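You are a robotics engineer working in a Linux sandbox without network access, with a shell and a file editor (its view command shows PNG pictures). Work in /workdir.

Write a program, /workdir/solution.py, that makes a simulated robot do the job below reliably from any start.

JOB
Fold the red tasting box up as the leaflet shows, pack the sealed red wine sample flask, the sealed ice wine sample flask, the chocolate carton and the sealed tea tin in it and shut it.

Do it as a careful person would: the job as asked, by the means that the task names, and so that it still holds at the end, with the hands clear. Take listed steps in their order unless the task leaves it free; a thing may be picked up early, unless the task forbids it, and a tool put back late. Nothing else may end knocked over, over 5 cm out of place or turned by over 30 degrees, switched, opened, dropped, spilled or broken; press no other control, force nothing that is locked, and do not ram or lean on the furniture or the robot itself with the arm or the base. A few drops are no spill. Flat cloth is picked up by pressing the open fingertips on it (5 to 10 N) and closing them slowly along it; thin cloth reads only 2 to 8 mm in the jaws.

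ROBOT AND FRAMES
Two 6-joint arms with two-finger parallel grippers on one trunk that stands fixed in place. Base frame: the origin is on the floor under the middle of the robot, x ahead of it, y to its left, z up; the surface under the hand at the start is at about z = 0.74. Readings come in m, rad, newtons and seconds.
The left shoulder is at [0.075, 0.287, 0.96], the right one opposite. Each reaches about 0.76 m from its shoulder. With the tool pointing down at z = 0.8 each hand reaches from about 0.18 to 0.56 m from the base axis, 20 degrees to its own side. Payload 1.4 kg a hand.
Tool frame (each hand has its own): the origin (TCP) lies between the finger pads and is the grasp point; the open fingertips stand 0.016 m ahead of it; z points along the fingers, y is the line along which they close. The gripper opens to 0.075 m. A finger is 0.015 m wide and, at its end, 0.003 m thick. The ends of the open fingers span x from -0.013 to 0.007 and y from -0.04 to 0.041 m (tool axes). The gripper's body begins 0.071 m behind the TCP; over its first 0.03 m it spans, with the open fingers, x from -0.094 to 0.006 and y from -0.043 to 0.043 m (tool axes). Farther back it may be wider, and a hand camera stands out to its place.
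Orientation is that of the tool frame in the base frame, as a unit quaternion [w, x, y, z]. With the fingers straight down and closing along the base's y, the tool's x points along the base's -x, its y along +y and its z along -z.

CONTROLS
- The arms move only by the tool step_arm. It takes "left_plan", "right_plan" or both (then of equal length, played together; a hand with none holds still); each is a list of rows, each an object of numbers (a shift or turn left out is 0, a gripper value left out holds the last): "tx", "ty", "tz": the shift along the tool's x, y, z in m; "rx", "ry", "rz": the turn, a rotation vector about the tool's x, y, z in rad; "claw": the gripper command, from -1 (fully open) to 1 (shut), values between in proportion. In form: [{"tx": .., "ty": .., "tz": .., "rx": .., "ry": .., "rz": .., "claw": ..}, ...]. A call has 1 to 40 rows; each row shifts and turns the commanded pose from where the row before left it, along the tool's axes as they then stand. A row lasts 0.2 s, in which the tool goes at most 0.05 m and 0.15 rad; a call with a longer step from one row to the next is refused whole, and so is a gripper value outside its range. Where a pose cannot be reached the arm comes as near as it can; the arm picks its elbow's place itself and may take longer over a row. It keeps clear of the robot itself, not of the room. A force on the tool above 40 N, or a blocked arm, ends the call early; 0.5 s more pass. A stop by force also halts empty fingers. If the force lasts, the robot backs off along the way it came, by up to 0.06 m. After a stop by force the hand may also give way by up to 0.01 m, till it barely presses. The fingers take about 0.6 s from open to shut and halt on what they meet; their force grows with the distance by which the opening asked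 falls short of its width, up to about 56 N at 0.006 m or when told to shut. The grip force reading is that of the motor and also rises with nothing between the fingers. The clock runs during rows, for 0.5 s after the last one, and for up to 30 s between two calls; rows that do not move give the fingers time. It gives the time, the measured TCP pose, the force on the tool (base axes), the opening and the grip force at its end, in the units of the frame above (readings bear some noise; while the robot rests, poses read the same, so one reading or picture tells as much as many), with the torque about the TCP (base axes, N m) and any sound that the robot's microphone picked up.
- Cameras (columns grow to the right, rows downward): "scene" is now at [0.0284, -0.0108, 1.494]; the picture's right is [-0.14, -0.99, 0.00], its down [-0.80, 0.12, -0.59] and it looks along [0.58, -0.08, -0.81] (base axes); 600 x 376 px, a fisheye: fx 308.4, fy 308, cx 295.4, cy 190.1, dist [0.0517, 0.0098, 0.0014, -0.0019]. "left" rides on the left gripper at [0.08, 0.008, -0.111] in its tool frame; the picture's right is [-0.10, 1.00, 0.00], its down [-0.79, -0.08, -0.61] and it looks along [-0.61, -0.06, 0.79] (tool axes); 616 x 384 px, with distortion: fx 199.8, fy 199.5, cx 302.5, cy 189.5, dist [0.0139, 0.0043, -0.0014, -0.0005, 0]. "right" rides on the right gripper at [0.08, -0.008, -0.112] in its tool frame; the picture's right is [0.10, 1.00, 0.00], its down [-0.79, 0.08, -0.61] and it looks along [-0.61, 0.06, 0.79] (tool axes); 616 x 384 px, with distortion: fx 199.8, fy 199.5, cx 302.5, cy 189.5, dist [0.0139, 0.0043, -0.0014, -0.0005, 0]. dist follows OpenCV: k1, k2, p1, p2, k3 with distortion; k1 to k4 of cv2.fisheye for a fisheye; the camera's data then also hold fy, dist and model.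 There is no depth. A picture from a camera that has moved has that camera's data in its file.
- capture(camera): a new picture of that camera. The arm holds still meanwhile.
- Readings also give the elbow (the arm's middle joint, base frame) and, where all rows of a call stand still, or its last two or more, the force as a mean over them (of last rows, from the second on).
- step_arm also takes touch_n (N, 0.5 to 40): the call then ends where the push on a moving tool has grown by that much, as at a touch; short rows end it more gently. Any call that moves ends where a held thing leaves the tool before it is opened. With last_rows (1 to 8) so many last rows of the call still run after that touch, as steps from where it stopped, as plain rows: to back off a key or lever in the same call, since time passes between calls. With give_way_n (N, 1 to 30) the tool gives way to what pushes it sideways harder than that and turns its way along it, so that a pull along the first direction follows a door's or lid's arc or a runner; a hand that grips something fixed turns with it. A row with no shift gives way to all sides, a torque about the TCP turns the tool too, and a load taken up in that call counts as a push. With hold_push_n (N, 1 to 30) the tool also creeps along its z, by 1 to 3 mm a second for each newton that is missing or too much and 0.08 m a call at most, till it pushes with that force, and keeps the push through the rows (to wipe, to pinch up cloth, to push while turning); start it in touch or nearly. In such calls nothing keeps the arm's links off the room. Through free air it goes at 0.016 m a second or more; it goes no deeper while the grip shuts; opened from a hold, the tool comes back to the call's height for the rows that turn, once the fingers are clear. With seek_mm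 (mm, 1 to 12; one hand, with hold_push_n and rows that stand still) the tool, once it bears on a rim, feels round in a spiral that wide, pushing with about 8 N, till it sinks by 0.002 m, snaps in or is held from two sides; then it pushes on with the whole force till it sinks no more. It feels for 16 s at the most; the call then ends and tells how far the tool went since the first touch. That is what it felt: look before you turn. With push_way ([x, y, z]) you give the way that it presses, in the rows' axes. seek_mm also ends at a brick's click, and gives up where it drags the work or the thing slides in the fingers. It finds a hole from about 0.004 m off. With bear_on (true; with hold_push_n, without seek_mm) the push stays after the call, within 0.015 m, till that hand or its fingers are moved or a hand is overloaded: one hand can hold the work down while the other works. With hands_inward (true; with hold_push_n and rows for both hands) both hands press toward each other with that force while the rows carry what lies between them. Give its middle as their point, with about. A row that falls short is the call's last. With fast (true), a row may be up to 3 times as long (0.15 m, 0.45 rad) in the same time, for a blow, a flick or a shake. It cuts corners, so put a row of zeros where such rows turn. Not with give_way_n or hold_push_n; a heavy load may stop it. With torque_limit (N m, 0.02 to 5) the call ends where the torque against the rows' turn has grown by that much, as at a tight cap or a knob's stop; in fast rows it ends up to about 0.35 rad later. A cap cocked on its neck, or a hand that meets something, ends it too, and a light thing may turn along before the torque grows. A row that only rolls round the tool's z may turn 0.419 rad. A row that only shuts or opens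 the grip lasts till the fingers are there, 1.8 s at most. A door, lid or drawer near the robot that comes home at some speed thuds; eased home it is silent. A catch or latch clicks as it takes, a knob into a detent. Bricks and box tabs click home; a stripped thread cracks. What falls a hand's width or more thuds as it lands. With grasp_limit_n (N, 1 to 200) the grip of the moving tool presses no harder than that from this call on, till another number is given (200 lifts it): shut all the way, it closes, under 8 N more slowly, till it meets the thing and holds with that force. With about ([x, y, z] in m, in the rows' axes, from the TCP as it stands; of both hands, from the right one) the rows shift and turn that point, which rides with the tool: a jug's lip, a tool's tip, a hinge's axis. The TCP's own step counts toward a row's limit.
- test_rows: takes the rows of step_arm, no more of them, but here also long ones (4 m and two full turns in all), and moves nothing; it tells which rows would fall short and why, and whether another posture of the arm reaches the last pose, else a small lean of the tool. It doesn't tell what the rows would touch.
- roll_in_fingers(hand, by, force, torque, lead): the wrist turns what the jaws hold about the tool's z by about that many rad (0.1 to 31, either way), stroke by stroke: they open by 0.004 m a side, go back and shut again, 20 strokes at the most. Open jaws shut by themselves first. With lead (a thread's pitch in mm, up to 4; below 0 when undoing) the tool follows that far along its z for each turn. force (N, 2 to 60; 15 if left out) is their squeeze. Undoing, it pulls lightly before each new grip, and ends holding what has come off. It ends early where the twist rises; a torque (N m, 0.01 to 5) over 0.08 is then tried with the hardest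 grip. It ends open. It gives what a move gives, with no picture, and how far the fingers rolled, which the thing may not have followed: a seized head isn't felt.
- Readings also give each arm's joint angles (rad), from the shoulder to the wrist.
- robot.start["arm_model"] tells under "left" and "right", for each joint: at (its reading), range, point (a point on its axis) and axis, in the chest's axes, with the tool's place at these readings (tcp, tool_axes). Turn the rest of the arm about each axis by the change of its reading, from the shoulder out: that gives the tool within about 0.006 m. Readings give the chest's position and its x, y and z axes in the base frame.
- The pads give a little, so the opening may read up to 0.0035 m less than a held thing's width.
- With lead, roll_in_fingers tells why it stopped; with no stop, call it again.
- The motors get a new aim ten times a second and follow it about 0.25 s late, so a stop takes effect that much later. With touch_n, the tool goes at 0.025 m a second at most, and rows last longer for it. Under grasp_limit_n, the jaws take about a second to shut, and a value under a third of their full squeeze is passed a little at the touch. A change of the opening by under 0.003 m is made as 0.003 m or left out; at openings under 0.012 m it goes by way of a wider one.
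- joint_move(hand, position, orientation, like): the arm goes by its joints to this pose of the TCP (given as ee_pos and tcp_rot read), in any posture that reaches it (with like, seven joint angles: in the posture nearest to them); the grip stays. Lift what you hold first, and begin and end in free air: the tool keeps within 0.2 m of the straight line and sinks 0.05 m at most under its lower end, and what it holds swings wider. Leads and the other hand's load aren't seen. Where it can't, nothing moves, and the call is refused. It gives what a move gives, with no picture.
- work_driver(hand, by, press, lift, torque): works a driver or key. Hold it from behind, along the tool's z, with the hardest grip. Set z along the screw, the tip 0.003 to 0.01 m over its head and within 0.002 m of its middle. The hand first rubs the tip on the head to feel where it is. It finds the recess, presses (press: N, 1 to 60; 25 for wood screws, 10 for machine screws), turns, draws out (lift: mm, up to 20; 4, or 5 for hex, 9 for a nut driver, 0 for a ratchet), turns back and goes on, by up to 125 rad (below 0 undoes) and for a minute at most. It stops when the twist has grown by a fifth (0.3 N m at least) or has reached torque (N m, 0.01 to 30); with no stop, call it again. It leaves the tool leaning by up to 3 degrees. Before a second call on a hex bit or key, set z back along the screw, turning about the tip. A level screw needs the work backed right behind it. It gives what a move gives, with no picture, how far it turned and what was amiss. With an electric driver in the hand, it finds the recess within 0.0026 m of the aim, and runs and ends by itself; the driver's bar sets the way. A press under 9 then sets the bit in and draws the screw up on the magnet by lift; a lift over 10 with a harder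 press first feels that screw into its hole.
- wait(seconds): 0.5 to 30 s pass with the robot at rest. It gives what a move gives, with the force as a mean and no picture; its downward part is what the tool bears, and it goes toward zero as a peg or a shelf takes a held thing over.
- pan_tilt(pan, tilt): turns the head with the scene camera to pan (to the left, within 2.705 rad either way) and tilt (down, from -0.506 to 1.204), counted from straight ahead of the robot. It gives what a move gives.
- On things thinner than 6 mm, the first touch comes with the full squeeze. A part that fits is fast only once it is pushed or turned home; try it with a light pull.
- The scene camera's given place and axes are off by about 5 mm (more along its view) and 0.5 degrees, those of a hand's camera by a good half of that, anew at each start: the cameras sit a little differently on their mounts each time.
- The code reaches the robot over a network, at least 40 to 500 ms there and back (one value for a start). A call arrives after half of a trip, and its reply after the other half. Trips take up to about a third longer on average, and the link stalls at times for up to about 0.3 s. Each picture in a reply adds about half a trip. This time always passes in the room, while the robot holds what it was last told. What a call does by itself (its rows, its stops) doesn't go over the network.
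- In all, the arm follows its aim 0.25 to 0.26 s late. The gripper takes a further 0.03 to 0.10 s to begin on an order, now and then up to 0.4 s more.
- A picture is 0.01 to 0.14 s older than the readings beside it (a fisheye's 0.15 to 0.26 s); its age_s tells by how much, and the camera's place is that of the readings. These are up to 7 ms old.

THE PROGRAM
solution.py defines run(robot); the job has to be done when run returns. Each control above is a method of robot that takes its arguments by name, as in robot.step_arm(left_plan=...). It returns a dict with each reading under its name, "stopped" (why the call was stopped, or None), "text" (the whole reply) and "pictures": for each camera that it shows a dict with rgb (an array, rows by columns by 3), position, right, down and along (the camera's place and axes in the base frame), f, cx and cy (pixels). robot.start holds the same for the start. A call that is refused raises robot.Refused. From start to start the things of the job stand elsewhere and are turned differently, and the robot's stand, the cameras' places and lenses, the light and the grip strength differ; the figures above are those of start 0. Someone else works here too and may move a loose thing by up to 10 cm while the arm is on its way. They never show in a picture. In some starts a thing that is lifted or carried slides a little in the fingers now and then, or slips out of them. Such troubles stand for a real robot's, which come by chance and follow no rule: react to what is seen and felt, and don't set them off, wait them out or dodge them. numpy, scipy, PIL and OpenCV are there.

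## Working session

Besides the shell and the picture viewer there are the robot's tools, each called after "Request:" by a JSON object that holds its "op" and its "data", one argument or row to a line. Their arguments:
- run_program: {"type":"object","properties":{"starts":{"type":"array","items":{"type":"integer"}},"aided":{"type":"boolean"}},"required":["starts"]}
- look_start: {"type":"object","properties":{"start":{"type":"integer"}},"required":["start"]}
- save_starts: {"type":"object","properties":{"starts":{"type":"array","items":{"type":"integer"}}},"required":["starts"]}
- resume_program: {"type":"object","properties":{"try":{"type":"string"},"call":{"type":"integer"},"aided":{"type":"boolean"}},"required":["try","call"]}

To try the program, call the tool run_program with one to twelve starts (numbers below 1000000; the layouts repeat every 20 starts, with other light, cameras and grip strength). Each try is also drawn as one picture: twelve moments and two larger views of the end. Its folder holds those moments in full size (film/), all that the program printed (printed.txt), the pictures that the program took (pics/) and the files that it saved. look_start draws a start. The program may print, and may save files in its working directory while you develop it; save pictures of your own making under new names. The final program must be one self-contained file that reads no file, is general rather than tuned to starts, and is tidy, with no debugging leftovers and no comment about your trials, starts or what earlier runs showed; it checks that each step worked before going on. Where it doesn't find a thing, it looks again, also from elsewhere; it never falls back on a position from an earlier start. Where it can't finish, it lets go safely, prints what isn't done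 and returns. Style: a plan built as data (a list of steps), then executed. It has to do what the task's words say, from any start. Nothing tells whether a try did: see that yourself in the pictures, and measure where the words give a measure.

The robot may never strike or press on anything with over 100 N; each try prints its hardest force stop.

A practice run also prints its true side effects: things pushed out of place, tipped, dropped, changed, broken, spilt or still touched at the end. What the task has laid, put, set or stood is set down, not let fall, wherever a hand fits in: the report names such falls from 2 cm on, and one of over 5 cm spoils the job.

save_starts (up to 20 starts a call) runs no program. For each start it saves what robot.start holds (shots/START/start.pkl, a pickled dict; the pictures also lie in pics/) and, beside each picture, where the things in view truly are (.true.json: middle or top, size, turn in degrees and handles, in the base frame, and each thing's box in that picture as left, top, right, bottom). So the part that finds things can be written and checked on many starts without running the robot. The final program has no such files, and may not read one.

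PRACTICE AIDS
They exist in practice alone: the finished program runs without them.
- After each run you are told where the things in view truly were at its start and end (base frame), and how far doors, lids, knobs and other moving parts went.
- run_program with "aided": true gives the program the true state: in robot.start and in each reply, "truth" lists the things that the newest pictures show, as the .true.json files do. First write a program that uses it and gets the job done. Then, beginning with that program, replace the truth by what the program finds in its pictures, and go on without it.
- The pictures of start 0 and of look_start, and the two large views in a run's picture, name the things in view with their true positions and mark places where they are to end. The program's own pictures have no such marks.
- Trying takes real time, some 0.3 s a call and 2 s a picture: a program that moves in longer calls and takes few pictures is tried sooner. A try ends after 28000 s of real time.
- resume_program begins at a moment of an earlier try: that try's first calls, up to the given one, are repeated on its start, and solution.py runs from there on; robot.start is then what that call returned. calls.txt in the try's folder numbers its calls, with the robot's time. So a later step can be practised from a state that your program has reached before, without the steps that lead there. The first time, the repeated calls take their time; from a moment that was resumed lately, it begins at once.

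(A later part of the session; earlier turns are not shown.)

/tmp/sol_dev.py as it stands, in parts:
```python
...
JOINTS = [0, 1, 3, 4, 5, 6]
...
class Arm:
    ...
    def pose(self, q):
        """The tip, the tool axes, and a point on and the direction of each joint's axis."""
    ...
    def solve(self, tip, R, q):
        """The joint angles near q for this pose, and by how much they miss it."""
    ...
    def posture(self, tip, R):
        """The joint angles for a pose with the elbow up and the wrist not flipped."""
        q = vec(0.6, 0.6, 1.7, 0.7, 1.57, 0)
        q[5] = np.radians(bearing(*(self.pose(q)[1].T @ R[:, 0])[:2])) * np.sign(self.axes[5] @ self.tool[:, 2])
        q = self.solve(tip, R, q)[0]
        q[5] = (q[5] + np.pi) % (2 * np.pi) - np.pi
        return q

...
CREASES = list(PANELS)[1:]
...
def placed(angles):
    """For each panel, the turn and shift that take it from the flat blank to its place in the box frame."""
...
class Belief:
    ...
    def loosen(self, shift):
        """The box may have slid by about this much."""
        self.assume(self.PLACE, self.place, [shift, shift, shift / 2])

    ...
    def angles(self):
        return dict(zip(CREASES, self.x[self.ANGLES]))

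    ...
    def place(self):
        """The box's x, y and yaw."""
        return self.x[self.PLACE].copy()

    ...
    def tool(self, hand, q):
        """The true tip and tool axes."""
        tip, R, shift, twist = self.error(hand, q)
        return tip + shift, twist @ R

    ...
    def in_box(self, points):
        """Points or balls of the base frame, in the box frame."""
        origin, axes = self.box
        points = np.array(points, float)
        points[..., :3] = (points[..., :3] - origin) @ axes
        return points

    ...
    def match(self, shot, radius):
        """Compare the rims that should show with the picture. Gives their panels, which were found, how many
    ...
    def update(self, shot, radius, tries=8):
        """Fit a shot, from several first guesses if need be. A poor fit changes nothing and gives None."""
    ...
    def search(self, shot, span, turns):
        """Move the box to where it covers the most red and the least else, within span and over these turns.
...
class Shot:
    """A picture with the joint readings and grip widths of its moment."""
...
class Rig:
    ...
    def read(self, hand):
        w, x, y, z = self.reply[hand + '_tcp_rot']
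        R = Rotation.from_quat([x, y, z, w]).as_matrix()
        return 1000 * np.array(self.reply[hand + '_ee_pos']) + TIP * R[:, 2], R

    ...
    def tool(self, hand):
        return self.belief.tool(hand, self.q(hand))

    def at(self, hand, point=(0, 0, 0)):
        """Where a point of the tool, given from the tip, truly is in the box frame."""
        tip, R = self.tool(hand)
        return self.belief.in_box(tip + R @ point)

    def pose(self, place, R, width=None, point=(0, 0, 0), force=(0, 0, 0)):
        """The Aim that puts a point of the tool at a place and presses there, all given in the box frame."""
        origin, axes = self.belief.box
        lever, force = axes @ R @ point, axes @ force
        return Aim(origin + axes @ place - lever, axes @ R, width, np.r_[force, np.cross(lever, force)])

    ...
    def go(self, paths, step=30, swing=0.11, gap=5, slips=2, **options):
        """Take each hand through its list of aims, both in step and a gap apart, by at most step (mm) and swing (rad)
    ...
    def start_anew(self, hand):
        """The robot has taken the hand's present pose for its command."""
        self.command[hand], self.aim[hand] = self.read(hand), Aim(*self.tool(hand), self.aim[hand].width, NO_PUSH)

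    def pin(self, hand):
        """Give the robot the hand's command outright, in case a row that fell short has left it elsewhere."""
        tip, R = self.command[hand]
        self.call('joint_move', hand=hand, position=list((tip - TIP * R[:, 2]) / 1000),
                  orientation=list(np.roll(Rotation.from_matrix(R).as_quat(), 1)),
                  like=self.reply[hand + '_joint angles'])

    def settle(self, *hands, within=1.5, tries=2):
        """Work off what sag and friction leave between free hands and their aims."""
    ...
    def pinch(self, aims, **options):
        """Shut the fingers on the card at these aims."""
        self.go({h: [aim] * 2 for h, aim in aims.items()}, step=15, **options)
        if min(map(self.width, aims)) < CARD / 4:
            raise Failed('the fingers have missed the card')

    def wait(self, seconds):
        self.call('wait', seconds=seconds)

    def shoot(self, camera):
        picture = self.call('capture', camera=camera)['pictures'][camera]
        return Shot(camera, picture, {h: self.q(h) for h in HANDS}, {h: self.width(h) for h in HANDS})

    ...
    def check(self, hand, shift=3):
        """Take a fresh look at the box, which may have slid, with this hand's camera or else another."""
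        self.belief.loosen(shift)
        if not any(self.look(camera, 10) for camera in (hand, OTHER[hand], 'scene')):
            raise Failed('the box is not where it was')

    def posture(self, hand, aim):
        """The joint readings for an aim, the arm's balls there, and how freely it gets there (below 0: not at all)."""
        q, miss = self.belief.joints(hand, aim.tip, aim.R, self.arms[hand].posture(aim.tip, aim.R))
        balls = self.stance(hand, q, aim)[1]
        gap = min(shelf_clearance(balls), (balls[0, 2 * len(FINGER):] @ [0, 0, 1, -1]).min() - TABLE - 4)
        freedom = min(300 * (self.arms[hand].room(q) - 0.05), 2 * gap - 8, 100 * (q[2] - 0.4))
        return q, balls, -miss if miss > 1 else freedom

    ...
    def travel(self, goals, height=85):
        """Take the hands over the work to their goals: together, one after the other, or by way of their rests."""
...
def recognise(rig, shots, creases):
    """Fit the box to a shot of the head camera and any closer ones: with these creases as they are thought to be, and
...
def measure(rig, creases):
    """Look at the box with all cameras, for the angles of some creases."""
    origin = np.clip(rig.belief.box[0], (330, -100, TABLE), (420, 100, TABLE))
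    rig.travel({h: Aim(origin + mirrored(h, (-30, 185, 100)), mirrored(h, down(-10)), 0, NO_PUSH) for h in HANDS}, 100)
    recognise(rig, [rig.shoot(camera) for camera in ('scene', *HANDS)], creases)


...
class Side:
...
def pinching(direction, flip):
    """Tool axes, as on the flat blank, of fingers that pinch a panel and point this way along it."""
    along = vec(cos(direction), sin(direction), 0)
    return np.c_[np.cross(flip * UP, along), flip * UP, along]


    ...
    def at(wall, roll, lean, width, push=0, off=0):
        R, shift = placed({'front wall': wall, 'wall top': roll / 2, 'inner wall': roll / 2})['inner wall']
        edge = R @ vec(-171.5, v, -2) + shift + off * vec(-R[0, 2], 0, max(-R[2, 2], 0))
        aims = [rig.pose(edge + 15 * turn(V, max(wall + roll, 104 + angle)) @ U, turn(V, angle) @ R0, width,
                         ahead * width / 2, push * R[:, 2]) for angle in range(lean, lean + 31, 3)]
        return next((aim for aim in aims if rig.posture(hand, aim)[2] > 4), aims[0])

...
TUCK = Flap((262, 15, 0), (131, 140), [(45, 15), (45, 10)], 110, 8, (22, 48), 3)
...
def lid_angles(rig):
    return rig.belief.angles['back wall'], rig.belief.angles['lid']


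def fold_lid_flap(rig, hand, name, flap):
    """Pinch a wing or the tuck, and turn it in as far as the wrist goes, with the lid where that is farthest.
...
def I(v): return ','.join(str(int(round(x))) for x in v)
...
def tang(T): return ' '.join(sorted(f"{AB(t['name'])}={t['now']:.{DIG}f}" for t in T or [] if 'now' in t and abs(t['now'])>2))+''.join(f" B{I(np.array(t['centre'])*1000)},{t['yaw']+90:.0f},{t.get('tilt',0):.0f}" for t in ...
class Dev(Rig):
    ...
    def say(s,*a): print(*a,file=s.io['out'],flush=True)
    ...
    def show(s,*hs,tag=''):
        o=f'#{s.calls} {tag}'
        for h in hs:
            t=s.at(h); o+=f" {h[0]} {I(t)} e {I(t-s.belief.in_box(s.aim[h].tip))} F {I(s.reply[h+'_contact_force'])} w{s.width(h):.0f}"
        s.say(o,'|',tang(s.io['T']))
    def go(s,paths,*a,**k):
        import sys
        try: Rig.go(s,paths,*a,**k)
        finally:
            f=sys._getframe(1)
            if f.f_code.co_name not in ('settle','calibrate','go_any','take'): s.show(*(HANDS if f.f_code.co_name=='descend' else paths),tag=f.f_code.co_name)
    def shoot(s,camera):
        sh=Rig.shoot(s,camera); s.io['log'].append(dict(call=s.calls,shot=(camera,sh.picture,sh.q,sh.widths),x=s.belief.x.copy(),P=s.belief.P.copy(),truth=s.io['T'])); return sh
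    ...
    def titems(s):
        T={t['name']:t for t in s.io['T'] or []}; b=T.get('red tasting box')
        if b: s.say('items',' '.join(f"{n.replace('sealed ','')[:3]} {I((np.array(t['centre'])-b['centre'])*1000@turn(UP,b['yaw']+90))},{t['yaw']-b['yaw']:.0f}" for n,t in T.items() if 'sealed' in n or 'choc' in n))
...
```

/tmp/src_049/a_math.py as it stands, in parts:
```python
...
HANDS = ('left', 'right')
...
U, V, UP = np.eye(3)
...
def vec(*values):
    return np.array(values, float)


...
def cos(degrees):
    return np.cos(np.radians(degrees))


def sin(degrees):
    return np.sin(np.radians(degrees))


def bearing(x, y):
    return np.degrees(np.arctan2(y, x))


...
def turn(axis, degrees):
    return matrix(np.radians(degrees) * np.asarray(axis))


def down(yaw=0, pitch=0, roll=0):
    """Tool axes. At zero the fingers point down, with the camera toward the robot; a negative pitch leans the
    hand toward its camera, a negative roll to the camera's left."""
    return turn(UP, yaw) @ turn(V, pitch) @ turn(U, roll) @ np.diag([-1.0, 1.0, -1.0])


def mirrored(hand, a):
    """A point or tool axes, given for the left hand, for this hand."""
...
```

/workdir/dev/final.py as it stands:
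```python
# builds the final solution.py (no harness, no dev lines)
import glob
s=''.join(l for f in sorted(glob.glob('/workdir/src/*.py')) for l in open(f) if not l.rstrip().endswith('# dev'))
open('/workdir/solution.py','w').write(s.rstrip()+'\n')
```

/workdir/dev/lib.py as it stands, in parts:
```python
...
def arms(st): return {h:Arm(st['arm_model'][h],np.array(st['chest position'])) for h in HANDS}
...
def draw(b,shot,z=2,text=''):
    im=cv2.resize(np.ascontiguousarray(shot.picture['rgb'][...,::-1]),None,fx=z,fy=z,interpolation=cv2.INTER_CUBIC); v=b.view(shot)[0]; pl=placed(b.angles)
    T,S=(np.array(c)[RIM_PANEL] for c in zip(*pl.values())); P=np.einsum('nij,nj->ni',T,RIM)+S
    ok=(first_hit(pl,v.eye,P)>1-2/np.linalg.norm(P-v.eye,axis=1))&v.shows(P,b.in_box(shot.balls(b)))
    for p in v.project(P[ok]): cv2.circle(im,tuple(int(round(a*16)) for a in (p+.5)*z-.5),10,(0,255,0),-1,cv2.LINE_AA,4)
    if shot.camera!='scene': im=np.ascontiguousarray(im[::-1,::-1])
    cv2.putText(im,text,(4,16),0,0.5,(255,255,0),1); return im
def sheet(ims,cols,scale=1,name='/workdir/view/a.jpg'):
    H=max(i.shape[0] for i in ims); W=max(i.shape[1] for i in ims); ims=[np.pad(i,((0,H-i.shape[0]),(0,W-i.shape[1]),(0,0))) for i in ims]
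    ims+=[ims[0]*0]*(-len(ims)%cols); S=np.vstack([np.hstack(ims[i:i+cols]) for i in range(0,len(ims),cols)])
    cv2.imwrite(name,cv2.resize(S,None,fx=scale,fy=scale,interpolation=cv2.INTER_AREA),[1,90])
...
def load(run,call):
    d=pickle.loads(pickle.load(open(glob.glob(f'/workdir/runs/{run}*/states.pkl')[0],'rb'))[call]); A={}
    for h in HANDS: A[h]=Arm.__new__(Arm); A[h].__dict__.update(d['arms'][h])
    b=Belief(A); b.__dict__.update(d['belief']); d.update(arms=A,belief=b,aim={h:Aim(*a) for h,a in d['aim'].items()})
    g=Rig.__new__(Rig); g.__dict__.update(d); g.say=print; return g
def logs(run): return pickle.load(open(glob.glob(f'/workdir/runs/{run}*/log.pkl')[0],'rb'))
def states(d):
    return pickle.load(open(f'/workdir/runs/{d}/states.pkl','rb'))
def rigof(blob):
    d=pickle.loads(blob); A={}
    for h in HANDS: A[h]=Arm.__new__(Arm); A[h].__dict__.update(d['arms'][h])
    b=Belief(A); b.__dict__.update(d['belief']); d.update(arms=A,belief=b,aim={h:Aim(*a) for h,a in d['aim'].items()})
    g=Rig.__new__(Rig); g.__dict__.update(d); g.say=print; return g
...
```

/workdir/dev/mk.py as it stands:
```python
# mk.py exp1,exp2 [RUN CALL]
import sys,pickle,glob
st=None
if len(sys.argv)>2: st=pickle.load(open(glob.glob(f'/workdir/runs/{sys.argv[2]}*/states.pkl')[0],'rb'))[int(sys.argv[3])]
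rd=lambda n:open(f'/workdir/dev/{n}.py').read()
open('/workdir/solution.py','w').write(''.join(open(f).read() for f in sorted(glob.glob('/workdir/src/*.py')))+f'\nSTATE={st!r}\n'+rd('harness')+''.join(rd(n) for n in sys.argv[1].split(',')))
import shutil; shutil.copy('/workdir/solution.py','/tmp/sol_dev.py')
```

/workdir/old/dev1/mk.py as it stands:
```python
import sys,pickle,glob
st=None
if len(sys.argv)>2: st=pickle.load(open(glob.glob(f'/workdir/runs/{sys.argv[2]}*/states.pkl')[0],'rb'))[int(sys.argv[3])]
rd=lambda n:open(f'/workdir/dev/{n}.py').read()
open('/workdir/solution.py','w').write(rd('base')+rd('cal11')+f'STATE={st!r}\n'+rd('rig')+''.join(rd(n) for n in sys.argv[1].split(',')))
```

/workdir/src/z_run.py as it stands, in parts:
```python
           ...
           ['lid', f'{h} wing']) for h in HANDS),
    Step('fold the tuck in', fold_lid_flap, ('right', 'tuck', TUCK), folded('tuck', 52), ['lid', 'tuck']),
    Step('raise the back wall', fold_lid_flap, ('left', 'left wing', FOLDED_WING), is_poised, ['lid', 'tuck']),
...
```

```bash
cd /workdir; cat > dev/e15.py <<'EOF'
DIG=1
def main(g):
    g.reply=g.robot.start; g.wait(0.5)
    for h in HANDS: g.start_anew(h); g.pin(h)
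    measure(g,['lid','tuck'])
    hand,name,s,other='left','left wing',1,'right'
    def grip(back,lid,angle=93,width=0,away=0,way=114):
        R,shift=placed({'back wall':back,'lid':lid,name:angle})[name]
        return g.pose(R@vec(180,126,0)+shift,R@pinching(-way,-1),width,away*UP)
    press=[g.pose((-25,-96*s,z),mirrored(other,down(0,0,-60)),0,force=-f*UP) for z,f in ((64,0),(51,0),(51,8))]
    a=lid_angles(g)
    g.travel({hand:grip(*a,90,46,35),other:press[0]},110); g.go({other:press[1:]},step=8); g.check(hand); g.settle(hand)
    g.go({hand:[grip(*a,90,46)]},step=15); g.pinch({hand:grip(*a,90)})
    def truth(tag):
        T={t['name'].replace('red tasting box','').strip():t for t in g.io['T']}
        if 'left lid wing' in T and '' in T and 'lid' in T:
            p=(np.array(T['left lid wing']['centre'])-T['']['centre'])*1000@turn(UP,T['']['yaw']+90); L=T['lid']['now']
            g.say(tag,'BW~',round(bearing(p[0]-65,p[2])-bearing(52+65.3*cos(L)-20*sin(L),65.3*sin(L)+20*cos(L)),1))
    for st in ((45,22),(55,22),(62,22),(70,22),(78,22),(87,22),(90,28)):
        g.go({hand:[grip(*st)]},step=15); truth(st)
    g.wait(6); truth('w')
    for st in ((78,22),(62,22),(50,22)):
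        g.go({hand:[grip(*st)]},step=15); truth(st)
    g.go({hand:[grip(50,22,93,24,w) for w in (0,0,0,45)]},step=15); truth('free')
    measure(g,['lid','tuck']); g.titems()
EOF
grep -n -A2 "def bearing" src/a_math.py; python3 dev/mk.py e15 058_start133 391
```

```text
48:def bearing(x, y):
49-    return np.degrees(np.arctan2(y, x))
50-
```

Request:
{"op": "resume_program", "data": {
  "try": "057_start133",
  "call": 469,
  "aided": true
}}

```text
start 133: the program ran to its end; ended at 1029 s after 19 calls; force stops 0; side effects: tasting box left dust is still touched; tasting box right side is still touched; picture: runs/060_start133/film.png
truly, at the start (base frame, m): red tasting box middle [0.441, -0.067, 0.741], turned -57.0 degrees; sealed red wine sample flask middle [0.291, 0.151, 0.75], turned -84.0 degrees; red tasting box inside top [0.442, -0.066, 0.742], turned -57.0 degrees; sealed ice wine sample flask middle [0.463, 0.182, 0.75], turned -120.0 degrees; chocolate carton middle [0.388, -0.386, 0.75], turned -143.0 degrees; sealed tea tin middle [0.483, -0.329, 0.751], turned 63.0 degrees; red tasting box inner wall middle [0.318, -0.146, 0.741], turned to -0.0 degrees (shut 90.0, open 0.0); red tasting box wall top middle [0.341, -0.131, 0.741], turned to -0.0 degrees (shut 90.0, open 0.0); red tasting box front wall middle [0.365, -0.116, 0.741], turned to -0.0 degrees (shut 90.0, open 0.0); red tasting box right front ear middle [0.436, -0.227, 0.741], turned to -0.0 degrees (shut 90.0, open 0.0); red tasting box left front ear middle [0.293, -0.005, 0.741], turned to -0.0 degrees (shut 90.0, open 0.0); red tasting box left side middle [0.37, 0.044, 0.741], turned to 0.0 degrees (shut 90.0, open 0.0); red tasting box right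 side middle [0.513, -0.178, 0.741], turned to 0.0 degrees (shut 90.0, open 0.0); red tasting box left back ear middle [0.446, 0.093, 0.741], turned to 0.0 degrees (shut 90.0, open 0.0); red tasting box back wall middle [0.518, -0.018, 0.741], turned to -0.0 degrees (shut 90.0, open 0.0); red tasting box right back ear middle [0.588, -0.129, 0.741], turned to 0.0 degrees (shut 90.0, open 0.0)
truly, at the end (base frame, m): red tasting box middle [0.332, 0.001, 0.741], turned -94.0 degrees; sealed red wine sample flask middle [0.34, 0.071, 0.752], turned -96.0 degrees; red tasting box inside top [0.334, 0.0, 0.742], turned -94.0 degrees; sealed ice wine sample flask middle [0.338, 0.018, 0.752], turned -94.0 degrees; chocolate carton middle [0.31, -0.053, 0.752], turned -4.0 degrees; sealed tea tin middle [0.366, -0.046, 0.753], turned 59.0 degrees; red tasting box left lid wing middle [0.391, 0.098, 0.851], turned to 93.2 degrees (shut 90.0, open 0.0); red tasting box right side middle [0.325, -0.105, 0.767], turned to 89.5 degrees (shut 90.0, open 0.0); red tasting box right front ear middle [0.265, -0.072, 0.767], turned to 89.6 degrees (shut 90.0, open 0.0); red tasting box left side middle [0.34, 0.107, 0.767], turned to 89.3 degrees (shut 90.0, open 0.0); red tasting box right lid wing middle [0.376, -0.105, 0.851], turned to 89.9 degrees (shut 90.0, open 0.0); red tasting box left back ear middle [0.401, 0.074, 0.767], turned to 88.6 degrees (shut 90.0, open 0.0); red tasting box right back ear middle [0.389, -0.082, 0.767], turned to 88.7 degrees (shut 90.0, open 0.0); red tasting box lid middle [0.403, -0.005, 0.851], turned to 26.4 degrees (shut 90.0, open 0.0); red tasting box wall top middle [0.27, 0.005, 0.793], turned to 91.5 degrees (shut 90.0, open 0.0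); red tasting box lid flap middle [0.373, -0.002, 0.918], turned to 63.1 degrees (shut 90.0, open 0.0)
truly, parts that move: red tasting box inner wall turns from 90 (shut) to 0 (open) degrees: -0 at the start, -0 to 87.7 on the way, 87.7 at the end; red tasting box wall top turns from 90 (shut) to 0 (open) degrees: -0 at the start, -0 to 91.5 on the way, 91.5 at the end; red tasting box front wall turns from 90 (shut) to 0 (open) degrees: -0 at the start, -0 to 89.5 on the way, 89.5 at the end; red tasting box right front ear turns from 90 (shut) to 0 (open) degrees: -0 at the start, -0 to 89.6 on the way, 89.6 at the end; red tasting box left front ear turns from 90 (shut) to 0 (open) degrees: -0 at the start, -0 to 89.6 on the way, 89.6 at the end; red tasting box left side turns from 90 (shut) to 0 (open) degrees: 0 at the start, 0 to 89.3 on the way, 89.3 at the end; red tasting box right side turns from 90 (shut) to 0 (open) degrees: 0 at the start, 0 to 89.5 on the way, 89.5 at the end; red tasting box left back ear turns from 90 (shut) to 0 (open) degrees: 0 at the start, 0 to 88.6 on the way, 88.6 at the end
```

```bash
cd /workdir; grep -v '^OFF' runs/060_start133/out.txt | sed -E 's/(FW|IW|LFE|RFE|LW|RW|T)=[0-9.]+ //g' | cut -c1-165
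```

```text
#398 REVISED BW 38->30 L 24->36
#398 [lid,tuck] t=1008 est BW=30 L=34 LBE=88 LS=91 RBE=90 RS=90 WB339,0,-3 | true LBE=87.5 LS=89.3 RBE=85.1 RS=89.3 WB332,0,741,-4,0
#400 main r -24,-96,49 e 1,0,-2 F -1,0,10 w0 | L=33.0 LBE=87.5 LS=89.3 RBE=85.2 RS=89.5 WB332,1,741,-4,0
#404 main l 115,101,93 e -1,-1,-1 F -2,1,0 w46 | L=33.0 LBE=87.5 RBE=85.2 RS=89.5 WB332,1,741,-4,0
#405 pinch l 116,103,94 e 0,1,0 F 0,1,0 w1 | L=33.1 LBE=87.4 RBE=85.2 RS=89.5 WB333,0,741,-4,0
#406 main l 106,100,103 e 2,-1,-2 F 2,0,-1 w1 | L=24.7 LBE=87.4 RBE=86.6 RS=89.5 WB333,0,741,-4,0
(45, 22) BW~ 40.4
#407 main l 88,100,109 e 3,-1,-1 F 1,-1,1 w1 | L=25.8 LBE=87.4 LS=89.3 RBE=87.3 RS=89.5 WB333,0,741,-4,0
(55, 22) BW~ 49.3
#408 main l 75,100,112 e 3,-1,0 F 3,-1,-1 w1 | L=25.4 LBE=87.7 LS=89.3 RBE=87.8 RS=89.5 WB332,0,741,-4,0
(62, 22) BW~ 56.4
#409 main l 59,100,112 e 2,-1,1 F 1,-1,0 w1 | L=25.4 LBE=88.2 LS=89.3 RBE=88.3 RS=89.5 WB332,1,741,-4,0
(70, 22) BW~ 64.7
#410 main l 44,100,111 e 2,-1,1 F 1,0,0 w1 | L=26.4 LBE=88.6 LS=89.3 RBE=88.7 RS=89.5 WB332,1,741,-4,0
(78, 22) BW~ 71.9
#410 main l 44,100,111 e 2,-1,1 F 1,0,0 w1 | L=26.4 LBE=88.6 LS=89.3 RBE=88.7 RS=89.5 WB332,1,741,-4,0
#410 File "solution.py", line 2019, in run / File "solution.py", line 2041, in main / File "solution.py", line 1988, in go / File "solution.py", line 844, in go / Fi
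```

```bash
cd /workdir && python3 dev/final.py; cat runs/057_start133/pics/433_right.json | head -c 900; echo; python3 - <<'EOF'
exec(open('/workdir/dev/lib.py').read())
l=logs('058_start133')[-1]; print({k:(v if k!='rgb' else v.shape) for k,v in l['shot'][1].items()})
EOF
```

```text
{"position": [0.5246, -0.2077, 0.9342], "right": [-0.9852, -0.007, 0.1715], "down": [0.1707, 0.061, 0.9835], "along": [-0.0173, 0.9981, -0.059], "f": 199.8, "cx": 302.5, "cy": 189.5, "fy": 199.5, "dist": [0.0139, 0.0043, -0.0014, -0.0005, 0], "model": "radial", "age_s": 0.027}
{'position': array([ 0.23, -0.22,  0.98]), 'right': array([-0.21,  0.98,  0.01]), 'down': array([0.84, 0.18, 0.52]), 'along': array([ 0.5 ,  0.12, -0.86]), 'f': 199.8, 'cx': 302.5, 'cy': 189.5, 'fy': 199.5, 'dist': array([ 0.01,  0.  , -0.  , -0.  ,  0.  ]), 'model': 'radial', 'age_s': 0.041, 'rgb': (384, 616, 3)}
```

```bash
cd /workdir && cat > dev/offl.py <<'EOF'
# offl.py FINALRUN HARNESSRUN picno... : fit scene/left/right triples of a final-build run with a borrowed belief
exec(open('/workdir/dev/lib.py').read())
run,ref=sys.argv[1:3]; L=logs(ref); k=[i for i,l in enumerate(L) if l.get('measure')==['lid','tuck'] and l['shot'][0]=='right'][0]
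g=load(ref,L[k]['call']); b=g.belief; g.measured=g.cheat=g.tell=lambda *a:0
ax=lambda p:np.array([p[n] for n in ('right','down','along')]).T
M={}
for l in L[k-1:k+1]:
    h,p,q,w=l['shot']; t,R=g.arms[h].pose(q[h])[:2]; M[h]=(ax(p).T@R,ax(p).T@(t-1000*p['position']),q[h])
def pic(n):
    f=glob.glob(f'/workdir/runs/{run}/pics/{n:03d}_*.png')[0]; p={k:np.array(v) if isinstance(v,list) else v for k,v in json.load(open(f[:-3]+'json')).items()}
    p['rgb']=cv2.imread(f)[...,::-1]; return f.split('_')[-1][:-4],p
def qof(h,p): return g.arms[h].solve(1000*p['position']+ax(p)@M[h][1],Rotation.from_matrix(ax(p)@M[h][0]).as_matrix(),M[h][2])[0]
ims=[]
for n in map(int,sys.argv[3:]):
    c,p=pic(n)
    if c=='scene':
        P=dict(pic(n+i) for i in range(3)); q={h:qof(h,P[h]) for h in HANDS}
        sh=[Shot(c,P[c],q,dict(left=0,right=0)) for c in P]; recognise(g,sh,['lid','tuck']); recognise(g,sh,['lid','tuck'])
    else:
        q=dict(q); q[c]=g.arms[c].solve(1000*p['position']+ax(p)@M[c][1],R:=Rotation.from_matrix(ax(p)@M[c][0]).as_matrix(),g.arms[c].posture(1000*p['position']+ax(p)@M[c][1],R))[0]
        sh=[Shot(c,p,q,dict(left=0,right=46))]; b.loosen(3); print(b.update(sh[0],10) is not None,'tip',b.in_box(b.tool(c,q[c])[0]))
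    print(n,{k:round(b.angles[k]) for k in ('back wall','lid','tuck')},b.place.round(1)); ims.append(draw(b,sh[-1],1.2,str(n)))
sheet(ims,2)
EOF
python3 dev/offl.py 057_start133 058_start133 428 433 446 464 481 498
```

```text
428 {'back wall': 39, 'lid': 20, 'tuck': -4} [344.   -3.7  -1.2]
True tip [173.03 -45.33 170.54]
433 {'back wall': 39, 'lid': 20, 'tuck': -4} [353.7  -0.9  -0.8]
446 {'back wall': 14, 'lid': 33, 'tuck': 63} [342.1  -2.4  -2.3]
464 {'back wall': 25, 'lid': 35, 'tuck': 63} [341.2  -1.4  -2.6]
481 {'back wall': 28, 'lid': 36, 'tuck': 63} [340.2  -1.3  -3.1]
498 {'back wall': 28, 'lid': 36, 'tuck': 63} [339.6  -0.7  -3.3]
```

```bash
cd /workdir; cat > /tmp/m6.py <<'EOF'
exec(open('/workdir/dev/lib.py').read())
for run in sum((runs(n) for n in sys.argv[1:]),[]):
    T=open(f'/workdir/runs/{run}/out.txt').read().splitlines(); L=logs(run)
    for i,t in enumerate(T):
        if 'fold the tuck in' not in t: continue
        c=int(t.split()[1][1:]); l=next((l for l in L if l['call']>c and 'x1' in l),None)
        if not l: continue
        d=l['x1']-l['x']; A=lambda n:d[63+CREASES.index(n)]
        o=[run[:3],run.split('start')[1],' '.join(T[i+1].split()[1::4]),'dplace',d[60:63].round(0),'dBW,L,T',vec(A('back wall'),A('lid'),A('tuck')).round(0)]
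        for s in T[i+3:i+8]:
            m=re.search(r' e (\S+) F (\S+)',s)
            if m: o+=['|',m[1],'/'.join(re.findall(r'\b(?:BW|L|T)=(-?\d+)',s))]
        print(*o)
EOF
python3 /tmp/m6.py 051 056 058
```

```text
051 60 128 25 dplace [2. 2. 0.] dBW,L,T [ 0. -0.  0.] | 0,-1,2 23 | -2,-2,-4 30/23 | 5,1,-8 27/107 | 1,1,-6 24/65 | 10,1,-1 40/49
051 65 128 20 dplace [0. 4. 1.] dBW,L,T [ 0.  0. -0.] | 0,-1,3 43/20 | -2,-1,-6 38/26/17 | 4,-1,-1 27/106 | 0,-2,-5 39/23/65 | 4,-1,-1 82/29/45
051 66 128 20 dplace [3. 2. 0.] dBW,L,T [-0.  0.  0.] | -2,-2,-6 40/19 | -5,-3,-7 37/24/15 | 1,-4,-1 34/28/103 | -4,-4,-6 23/63 | 0,-3,-4 82/30/44
051 67 128 20 dplace [0. 3. 1.] dBW,L,T [-0.  0. -0.] | 1,0,1 43/19 | 0,-1,-5 36/27/18 | 1,-3,2 25/106 | 1,-3,-3 40/21/68 | 3,-3,1 84/25/47
051 68 128 20 dplace [-0.  5.  1.] dBW,L,T [ 0. -0. -0.] | 3,-2,5 42/18/-6 | -1,-3,-1 37/25/17 | 4,-3,-2 34/22/107 | 0,-3,-2 38/19/65 | 6,-2,2 79/29/49
051 71 128 15 dplace [1. 1. 1.] dBW,L,T [-0.  0. -0.] | 1,-3,2 38/23 | -3,-4,-5 35/28/12 | 2,-6,-1 32/27/104 | -3,-3,-3 37/23/63 | 1,-4,-2 82/30/44
051 74 128 20 dplace [6. 2. 1.] dBW,L,T [ 0. -0. -0.] | -3,-1,-3 18/-4 | -4,-1,-5 23/16 | 4,0,-4 24/107 | -1,-2,-6 20/65 | 5,-1,0 32/47
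051 75 128 20 dplace [0. 3. 0.] dBW,L,T [-0.  0. -0.] | 2,-1,-1 41/20/-5 | 0,0,-5 34/29/18 | 2,0,-1 33/25/106 | 0,0,-3 36/21/66 | 4,0,1 78/32/47
051 76 128 20 dplace [1. 2. 0.] dBW,L,T [-0. -0. -0.] | 2,-2,2 42/20/-5 | 2,-2,-4 36/27/19 | 0,-2,-2 25/108 | 0,-1,-2 38/22/68 | 2,-2,1 81/28/48
051 77 128 20 dplace [-0.  3.  1.] dBW,L,T [ 0.  0. -0.] | -2,-1,-10 19/-7 | -5,-2,-12 24/15 | 11,-1,-6 27/105 | 3,-2,-10 22/62 | 11,2,-5 35/44
051 78 128 25 dplace [-0.  3.  1.] dBW,L,T [-0.  0. -0.] | 2,1,4 18/-6 | -1,1,-5 26/21 | 3,-1,0 26/107 | 1,0,-3 24/66 | 4,1,-1 30/46
056 80 131 20 dplace [4. 3. 0.] dBW,L,T [-0.  0.  0.] | 1,1,3 20 | -1,0,-3 30/17 | 2,0,-7 26/108 | -3,0,-4 22/66 | 7,0,0 36/49
056 82 131 20 dplace [-0.  3.  0.] dBW,L,T [ 0. -0. -0.] | 0,0,-2 44/17/-6 | -1,-1,-7 39/23/16 | 7,1,0 37/25/108 | 3,0,-5 40/21/66 | 7,2,-1 81/29/47
056 83 131 20 dplace [1. 2. 0.] dBW,L,T [ 0. -1. -0.] | 2,1,3 21/-7 | 2,1,-4 29/18 | 5,1,-5 24/109 | 3,1,-4 22/68 | 7,1,1 32/49
056 93 131 20 dplace [11. 10.  1.] dBW,L,T [ 0. -0. -0.] | 0,0,11 42/24/-7 | 0,-3,10 42/24/-7 | -4,0,-1 42/24/-7
056 93 131 19 dplace [4. 2. 0.] dBW,L,T [-0.  0. -0.] | -1,-1,1 42/24/-7 | -2,-2,-7 32/36/16 | 0,-2,-3 33/30/105 | -1,-3,-5 36/26/66 | 0,-2,-1 78/33/45
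058 121 131 20 dplace [7. 2. 0.] dBW,L,T [ 0. -0. -0.] | 2,0,5 21 | 5,1,4 32/15 | 6,-1,-8 33/27/108 | 1,-3,-10 23/66 | 7,0,-3 33/46
058 133 131 25 dplace [6. 1. 0.] dBW,L,T [ 1. -1. -0.] | -2,-1,0 22/-5 | -2,-1,-5 35/20 | 2,-1,-9 32/28/108 | -1,-1,-8 25/67 | 4,-1,-3 35/46
058 134 131 30 dplace [5. 2. 0.] dBW,L,T [ 1. -1. -0.] | 0,-1,4 40/17/-6 | -2,-1,0 34/24/27 | 3,-1,-6 33/21/109 | -3,-2,-3 38/19/66 | 7,-1,3 75/31/51
058 153 131 25 dplace [4. 1. 0.] dBW,L,T [ 1. -1. -0.] | 0,-1,0 41/21/-6 | -3,-1,-5 35/28/22 | 2,-1,-8 32/29/107 | -1,0,-8 35/25/67 | 3,0,-3 76/34/45
```

View /workdir/view/a.jpg

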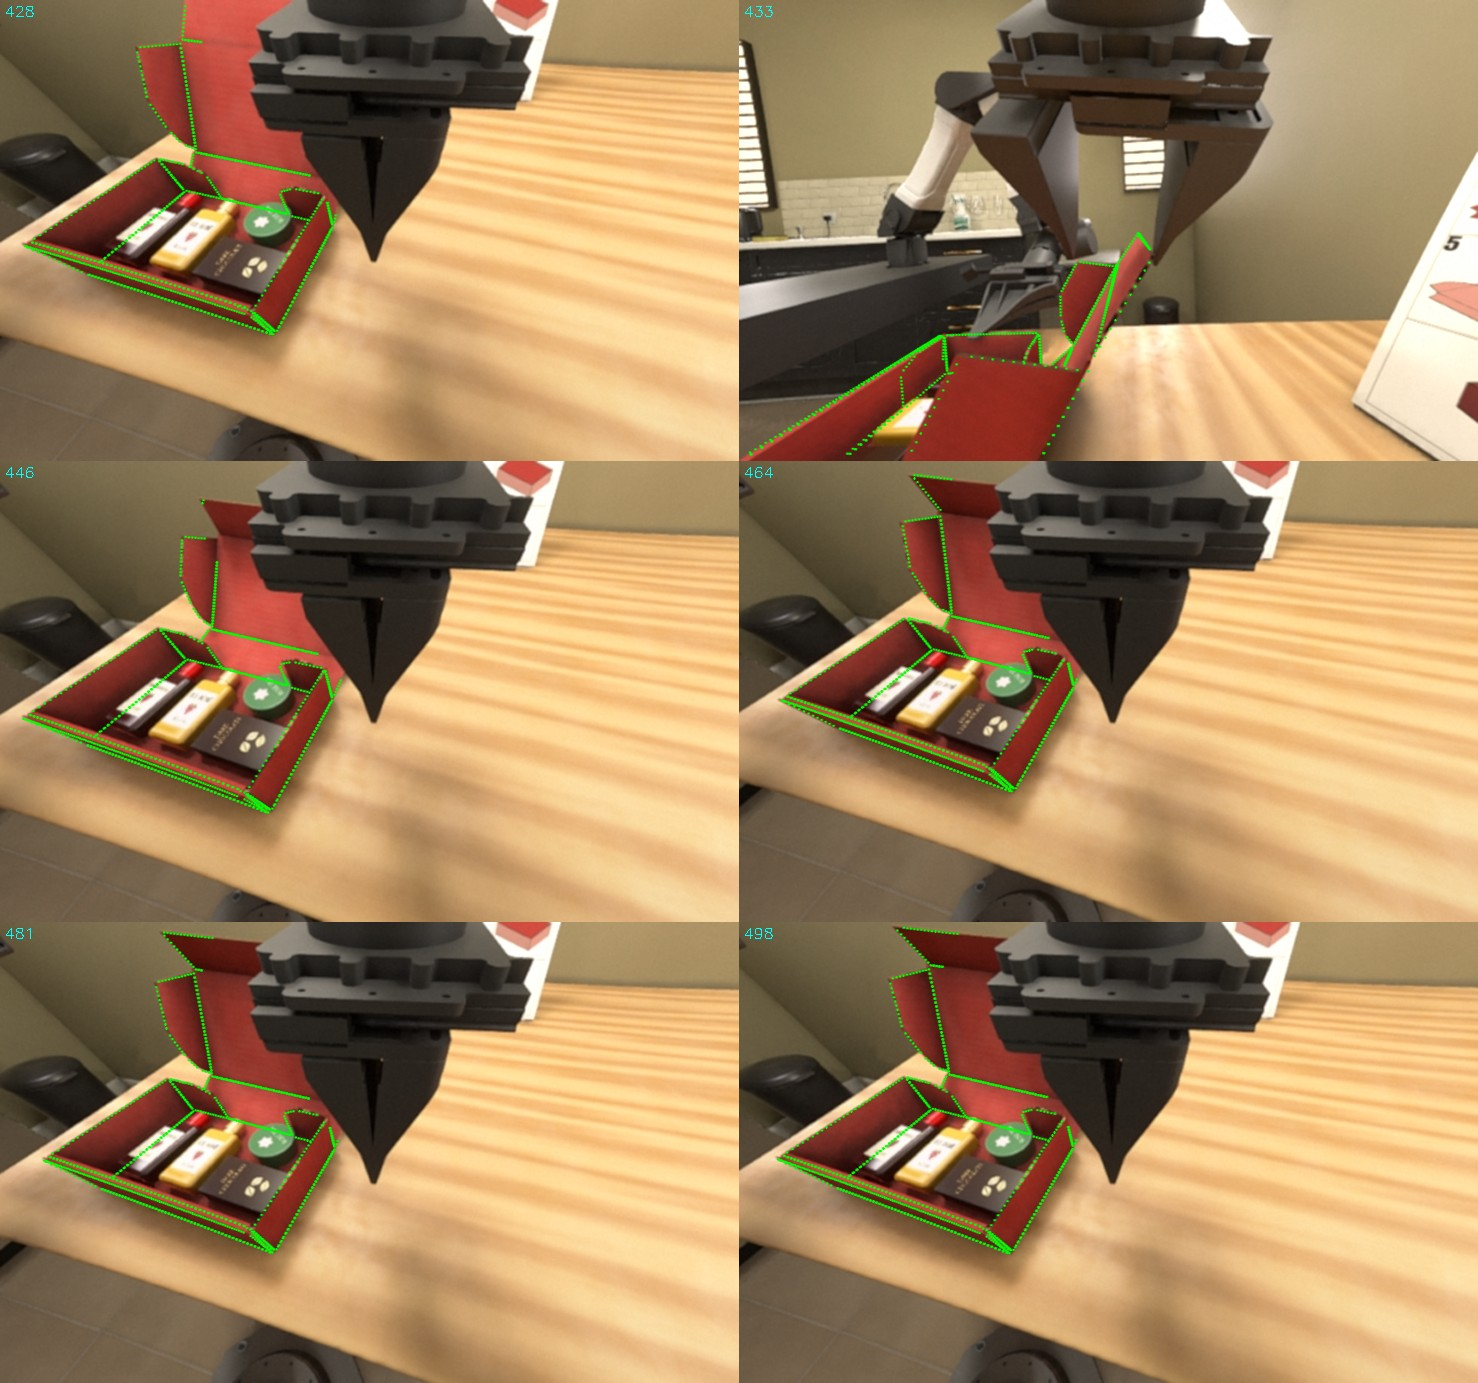

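```bash
cd /workdir; cat > dev/e16.py <<'EOF'
def main(g):
    g.reply=g.robot.start; g.wait(0.5)
    for h in HANDS: g.start_anew(h)
    for c in ('scene','left','right'):
        g.shoot(c); g.show(*HANDS,tag=c)
    g.say(g.q('right'))
EOF
python3 dev/mk.py e16 058_start133 381; python3 - <<'EOF'
exec(open('/workdir/dev/lib.py').read())
for run in runs('058')+runs('056'):
    T=open(f'/workdir/runs/{run}/out.txt').read().splitlines(); S=states(run)
    c=[int(t.split()[1][1:]) for t in T if 'fold the tuck in' in t][0]
    print(run)
    for k in (2,4,5,7):
        g=rigof(S[c+k]); print('  ',k,g.q('right'),np.array(g.reply['right_joint angles'])[JOINTS][2],(g.bias['right']*1000).round())
EOF
```

```text
058_start121
   2 [ 0.28  0.97  0.69  1.35  0.74 -1.13] 0.688 [ 2.  1.  9. -8.  2. -0.]
   4 [ 0.27  0.99  0.66  1.37  0.74 -1.14] 0.658 [ -1.  22. -32.  20.   1.  -9.]
   5 [ 0.32  1.07  0.56  1.32  0.75 -1.07] 0.564 [ -1.  22. -32.  20.   1.  -9.]
   7 [ 0.52  0.72  2.34 -1.26  1.28 -1.48] 2.344 [ -1.  22. -32.  20.   1.  -9.]
058_start133
   2 [ 0.28  0.95  0.73  1.28  0.72 -1.09] 0.73 [ 3.  1. -6.  6.  2. -2.]
   4 [ 0.28  0.96  0.72  1.29  0.73 -1.09] 0.721 [  3.  10. -13.  11.   6.  -2.]
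   5 [ 0.33  1.01  0.72  1.19  0.74 -1.03] 0.716 [  3.  10. -13.  11.   6.  -2.]
   7 [ 0.52  0.71  2.37 -1.27  1.23 -1.42] 2.374 [  3.  10. -13.  11.   6.  -2.]
058_start134
   2 [ 0.31  0.92  0.83  1.03  0.78 -1.03] 0.829 [  0.  11. -34.  40.   5.  -1.]
   4 [ 0.31  0.92  0.83  1.02  0.77 -1.04] 0.829 [ -1.  -2. -17.  17.  -2.  -5.]
   5 [ 0.36  0.97  0.81  0.93  0.78 -0.97] 0.813 [ -1.  -2. -17.  17.  -2.  -5.]
   7 [ 0.58  0.64  2.36 -1.3   1.33 -1.37] 2.358 [ -1.  -2. -17.  17.  -2.  -5.]
058_start153
   2 [ 0.27  0.91  0.82  1.23  0.73 -1.08] 0.817 [-4. 10. -2. 10. -1. -2.]
   4 [ 0.32  0.99  0.76  1.17  0.74 -1.02] 0.771 [-4. 10. -2. 10. -1. -2.]
   5 [ 0.33  0.9   0.92  1.1   0.73 -1.01] 0.922 [-4. 10. -2. 10. -1. -2.]
   7 [ 0.52  0.71  2.4  -1.29  1.25 -1.43] 2.395 [-4. 10. -2. 10. -1. -2.]
056_start80
   2 [ 0.29  0.98  0.69  1.26  0.69 -1.11] 0.695 [  2.   8. -12.   4.   1.   4.]
   4 [ 0.35  1.    0.72  1.12  0.7  -1.02] 0.724 [  2.   8. -12.   4.   1.   4.]
   5 [ 0.35  0.95  0.82  1.09  0.7  -1.01] 0.826 [  2.   8. -12.   4.   1.   4.]
   7 [ 0.56  0.63  2.41 -1.32  1.25 -1.4 ] 2.41 [  2.   8. -12.   4.   1.   4.]
056_start82
   2 [ 0.25  0.97  0.69  1.3   0.7  -1.11] 0.693 [ -3.  25. -34.  18.  -2.  -1.]
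   4 [ 0.31  0.97  0.8   1.13  0.71 -1.02] 0.799 [ -3.  25. -34.  18.  -2.  -1.]
   5 [ 0.32  0.91  0.9   1.09  0.71 -1.01] 0.901 [ -3.  25. -34.  18.  -2.  -1.]
   7 [ 0.56  0.68  2.46 -1.45  1.31 -1.47] 2.456 [ -3.  25. -34.  18.  -2.  -1.]
056_start83
   2 [ 0.3   0.91  0.79  1.23  0.74 -1.14] 0.792 [ 2. -4.  5. -1.  2.  6.]
   4 [ 0.3   0.92  0.77  1.24  0.74 -1.14] 0.775 [  2.  11. -18.  11.   6.   1.]
   5 [ 0.36  0.94  0.81  1.11  0.76 -1.06] 0.812 [  2.  11. -18.  11.   6.   1.]
   7 [ 0.57  0.68  2.44 -1.42  1.31 -1.48] 2.438 [  2.  11. -18.  11.   6.   1.]
056_start93
   2 [ 0.27  1.13  0.44  1.49  0.71 -1.11] 0.461 [ 1.  2.  6. -4.  3. -1.]
   4 [ 0.27  1.04  0.52  1.44  0.71 -1.11] 0.534 [ -0. -24.  19.  -5.   4.  -2.]
   5 [ 0.27  1.02  0.56  1.43  0.71 -1.12] 0.572 [ -0. -24.  19.  -5.   4.  -2.]
   7 [ 0.27  1.02  0.55  1.43  0.71 -1.12] 0.562 [ -0. -24.  19.  -5.   4.  -2.]
```

Request:
{"op": "resume_program", "data": {
  "try": "057_start133",
  "call": 394,
  "aided": true
}}

```text
start 133: the program ran to its end; ended at 776 s after 4 calls; force stops 0; side effects: tasting box flap is still touched; tasting box left side is still touched; picture: runs/061_start133/film.png
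truly, at the start (base frame, m): red tasting box middle [0.441, -0.067, 0.741], turned -57.0 degrees; sealed red wine sample flask middle [0.291, 0.151, 0.75], turned -84.0 degrees; red tasting box inside top [0.442, -0.066, 0.742], turned -57.0 degrees; sealed ice wine sample flask middle [0.463, 0.182, 0.75], turned -120.0 degrees; chocolate carton middle [0.388, -0.386, 0.75], turned -143.0 degrees; sealed tea tin middle [0.483, -0.329, 0.751], turned 63.0 degrees; red tasting box inner wall middle [0.318, -0.146, 0.741], turned to -0.0 degrees (shut 90.0, open 0.0); red tasting box wall top middle [0.341, -0.131, 0.741], turned to -0.0 degrees (shut 90.0, open 0.0); red tasting box front wall middle [0.365, -0.116, 0.741], turned to -0.0 degrees (shut 90.0, open 0.0); red tasting box right front ear middle [0.436, -0.227, 0.741], turned to -0.0 degrees (shut 90.0, open 0.0); red tasting box left front ear middle [0.293, -0.005, 0.741], turned to -0.0 degrees (shut 90.0, open 0.0); red tasting box left side middle [0.37, 0.044, 0.741], turned to 0.0 degrees (shut 90.0, open 0.0); red tasting box right side middle [0.513, -0.178, 0.741], turned to 0.0 degrees (shut 90.0, open 0.0); red tasting box left back ear middle [0.446, 0.093, 0.741], turned to 0.0 degrees (shut 90.0, open 0.0); red tasting box back wall middle [0.518, -0.018, 0.741], turned to -0.0 degrees (shut 90.0, open 0.0); red tasting box right back ear middle [0.588, -0.129, 0.741], turned to 0.0 degrees (shut 90.0, open 0.0)
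truly, at the end (base frame, m): red tasting box middle [0.338, -0.003, 0.743], turned -92.0 degrees; sealed red wine sample flask middle [0.343, 0.068, 0.753], turned -94.0 degrees; red tasting box inside top [0.339, -0.003, 0.744], turned -92.0 degrees; sealed ice wine sample flask middle [0.343, 0.015, 0.754], turned -92.0 degrees; chocolate carton middle [0.317, -0.057, 0.755], turned -2.0 degrees; sealed tea tin middle [0.373, -0.048, 0.756], turned 61.0 degrees; red tasting box lid flap middle [0.492, -0.006, 0.872], turned to 107.4 degrees (shut 90.0, open 0.0); red tasting box left side middle [0.341, 0.103, 0.767], turned to 91.1 degrees (shut 90.0, open 0.0); red tasting box left front ear middle [0.278, 0.075, 0.767], turned to 89.6 degrees (shut 90.0, open 0.0); red tasting box lid middle [0.482, -0.007, 0.815], turned to 37.6 degrees (shut 90.0, open 0.0); red tasting box right lid wing middle [0.463, -0.108, 0.829], turned to 90.1 degrees (shut 90.0, open 0.0); red tasting box left back ear middle [0.404, 0.073, 0.767], turned to 87.7 degrees (shut 90.0, open 0.0); red tasting box wall top middle [0.275, 0.0, 0.795], turned to 91.6 degrees (shut 90.0, open 0.0); red tasting box inner wall middle [0.278, -0.001, 0.769], turned to 87.6 degrees (shut 90.0, open 0.0); red tasting box front wall middle [0.273, -0.001, 0.769], turned to 89.5 degrees (shut 90.0, open 0.0); red tasting box back wall middle [0.427, -0.006, 0.753], turned to 21.7 degrees (shut 90.0, open 0.0)
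truly, parts that move: red tasting box inner wall turns from 90 (shut) to 0 (open) degrees: -0 at the start, -0 to 106.3 on the way, 87.6 at the end; red tasting box wall top turns from 90 (shut) to 0 (open) degrees: -0 at the start, -0 to 102.6 on the way, 91.6 at the end; red tasting box front wall turns from 90 (shut) to 0 (open) degrees: -0 at the start, -0 to 90.5 on the way, 89.5 at the end; red tasting box right front ear turns from 90 (shut) to 0 (open) degrees: -0 at the start, -5.5 to 150.6 on the way, 89.6 at the end; red tasting box left front ear turns from 90 (shut) to 0 (open) degrees: -0 at the start, -4.9 to 151 on the way, 89.6 at the end; red tasting box left side turns from 90 (shut) to 0 (open) degrees: 0 at the start, 0 to 140 on the way, 91.1 at the end; red tasting box right side turns from 90 (shut) to 0 (open) degrees: 0 at the start, 0 to 140.3 on the way, 89.3 at the end; red tasting box left back ear turns from 90 (shut) to 0 (open) degrees: 0 at the start, -4.8 to 149.6 on the way, 87.7 at the end
```

```bash
cd /workdir && python3 dev/final.py; cat runs/061_start133/out.txt; ls runs/061_start133/pics
```

```text
#383 scene l -21,94,52 e 0,0,0 F 0,2,10 w0 r 146,-19,135 e 0,0,0 F -2,-3,-1 w1 | BW=22 FW=90 IW=88 L=38 LBE=88 LFE=90 LS=91 RW=90 T=107 WT=92 B338,-3,743,-2,1
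#384 left l -21,94,52 e 0,0,0 F 0,2,10 w0 r 146,-19,135 e 0,0,0 F -2,-3,-1 w1 | BW=22 FW=90 IW=88 L=38 LBE=88 LFE=90 LS=91 RW=90 T=107 WT=92 B338,-3,743,-2,1
#385 right l -21,94,52 e 0,0,0 F 0,2,10 w0 r 146,-19,135 e 0,0,0 F -2,-3,-1 w1 | BW=22 FW=90 IW=88 L=38 LBE=88 LFE=90 LS=91 RW=90 T=107 WT=92 B338,-3,743,-2,1
[ 0.52  0.72  2.37 -1.26  1.23 -1.42]
445_scene.json
445_scene.png
446_left.json
446_left.png
447_right.json
447_right.png
```

```bash
cd /workdir; cat > dev/e17.py <<'EOF'
def bw(T):
    T={t['name'].replace('red tasting box','').strip():t for t in T}
    if 'back wall' in T: return round(T['back wall']['now'])
    if '' in T and 'lid' in T:
        p=(np.array(T['lid']['centre'])-T['']['centre'])*1000@turn(UP,T['']['yaw']+90); L=T['lid']['now']
        return round(bearing(p[0]-65,p[2])-bearing(52+60.6*cos(L),60.6*sin(L)))
def show(s,*hs,tag=''):
    o=f'#{s.calls} {tag[:5]}'
    for h in hs:
        t=s.at(h); o+=f" {h[0]} {I(t)} e {I(t-s.belief.in_box(s.aim[h].tip))} q3 {s.q(h)[2]:.2f}"
    s.say(o,'| bw',bw(s.io['T']),' '.join(x for x in tang(s.io['T']).split() if re.match(r'(L=|T=|B\d|LW|RW)',x)))
Dev.show=show
def begin(g,creases=['lid','tuck']):
    g.reply=g.robot.start; g.wait(0.5)
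    for h in HANDS: g.start_anew(h); g.pin(h)
    measure(g,creases)
def main(g):
    begin(g)
    fold_lid_flap(g,'right','tuck',TUCK); g.say(I(g.bias['right']*1000))
    measure(g,['lid','tuck'])
EOF
python3 dev/mk.py e17 058_start133 374
```

```text
(no output)
```

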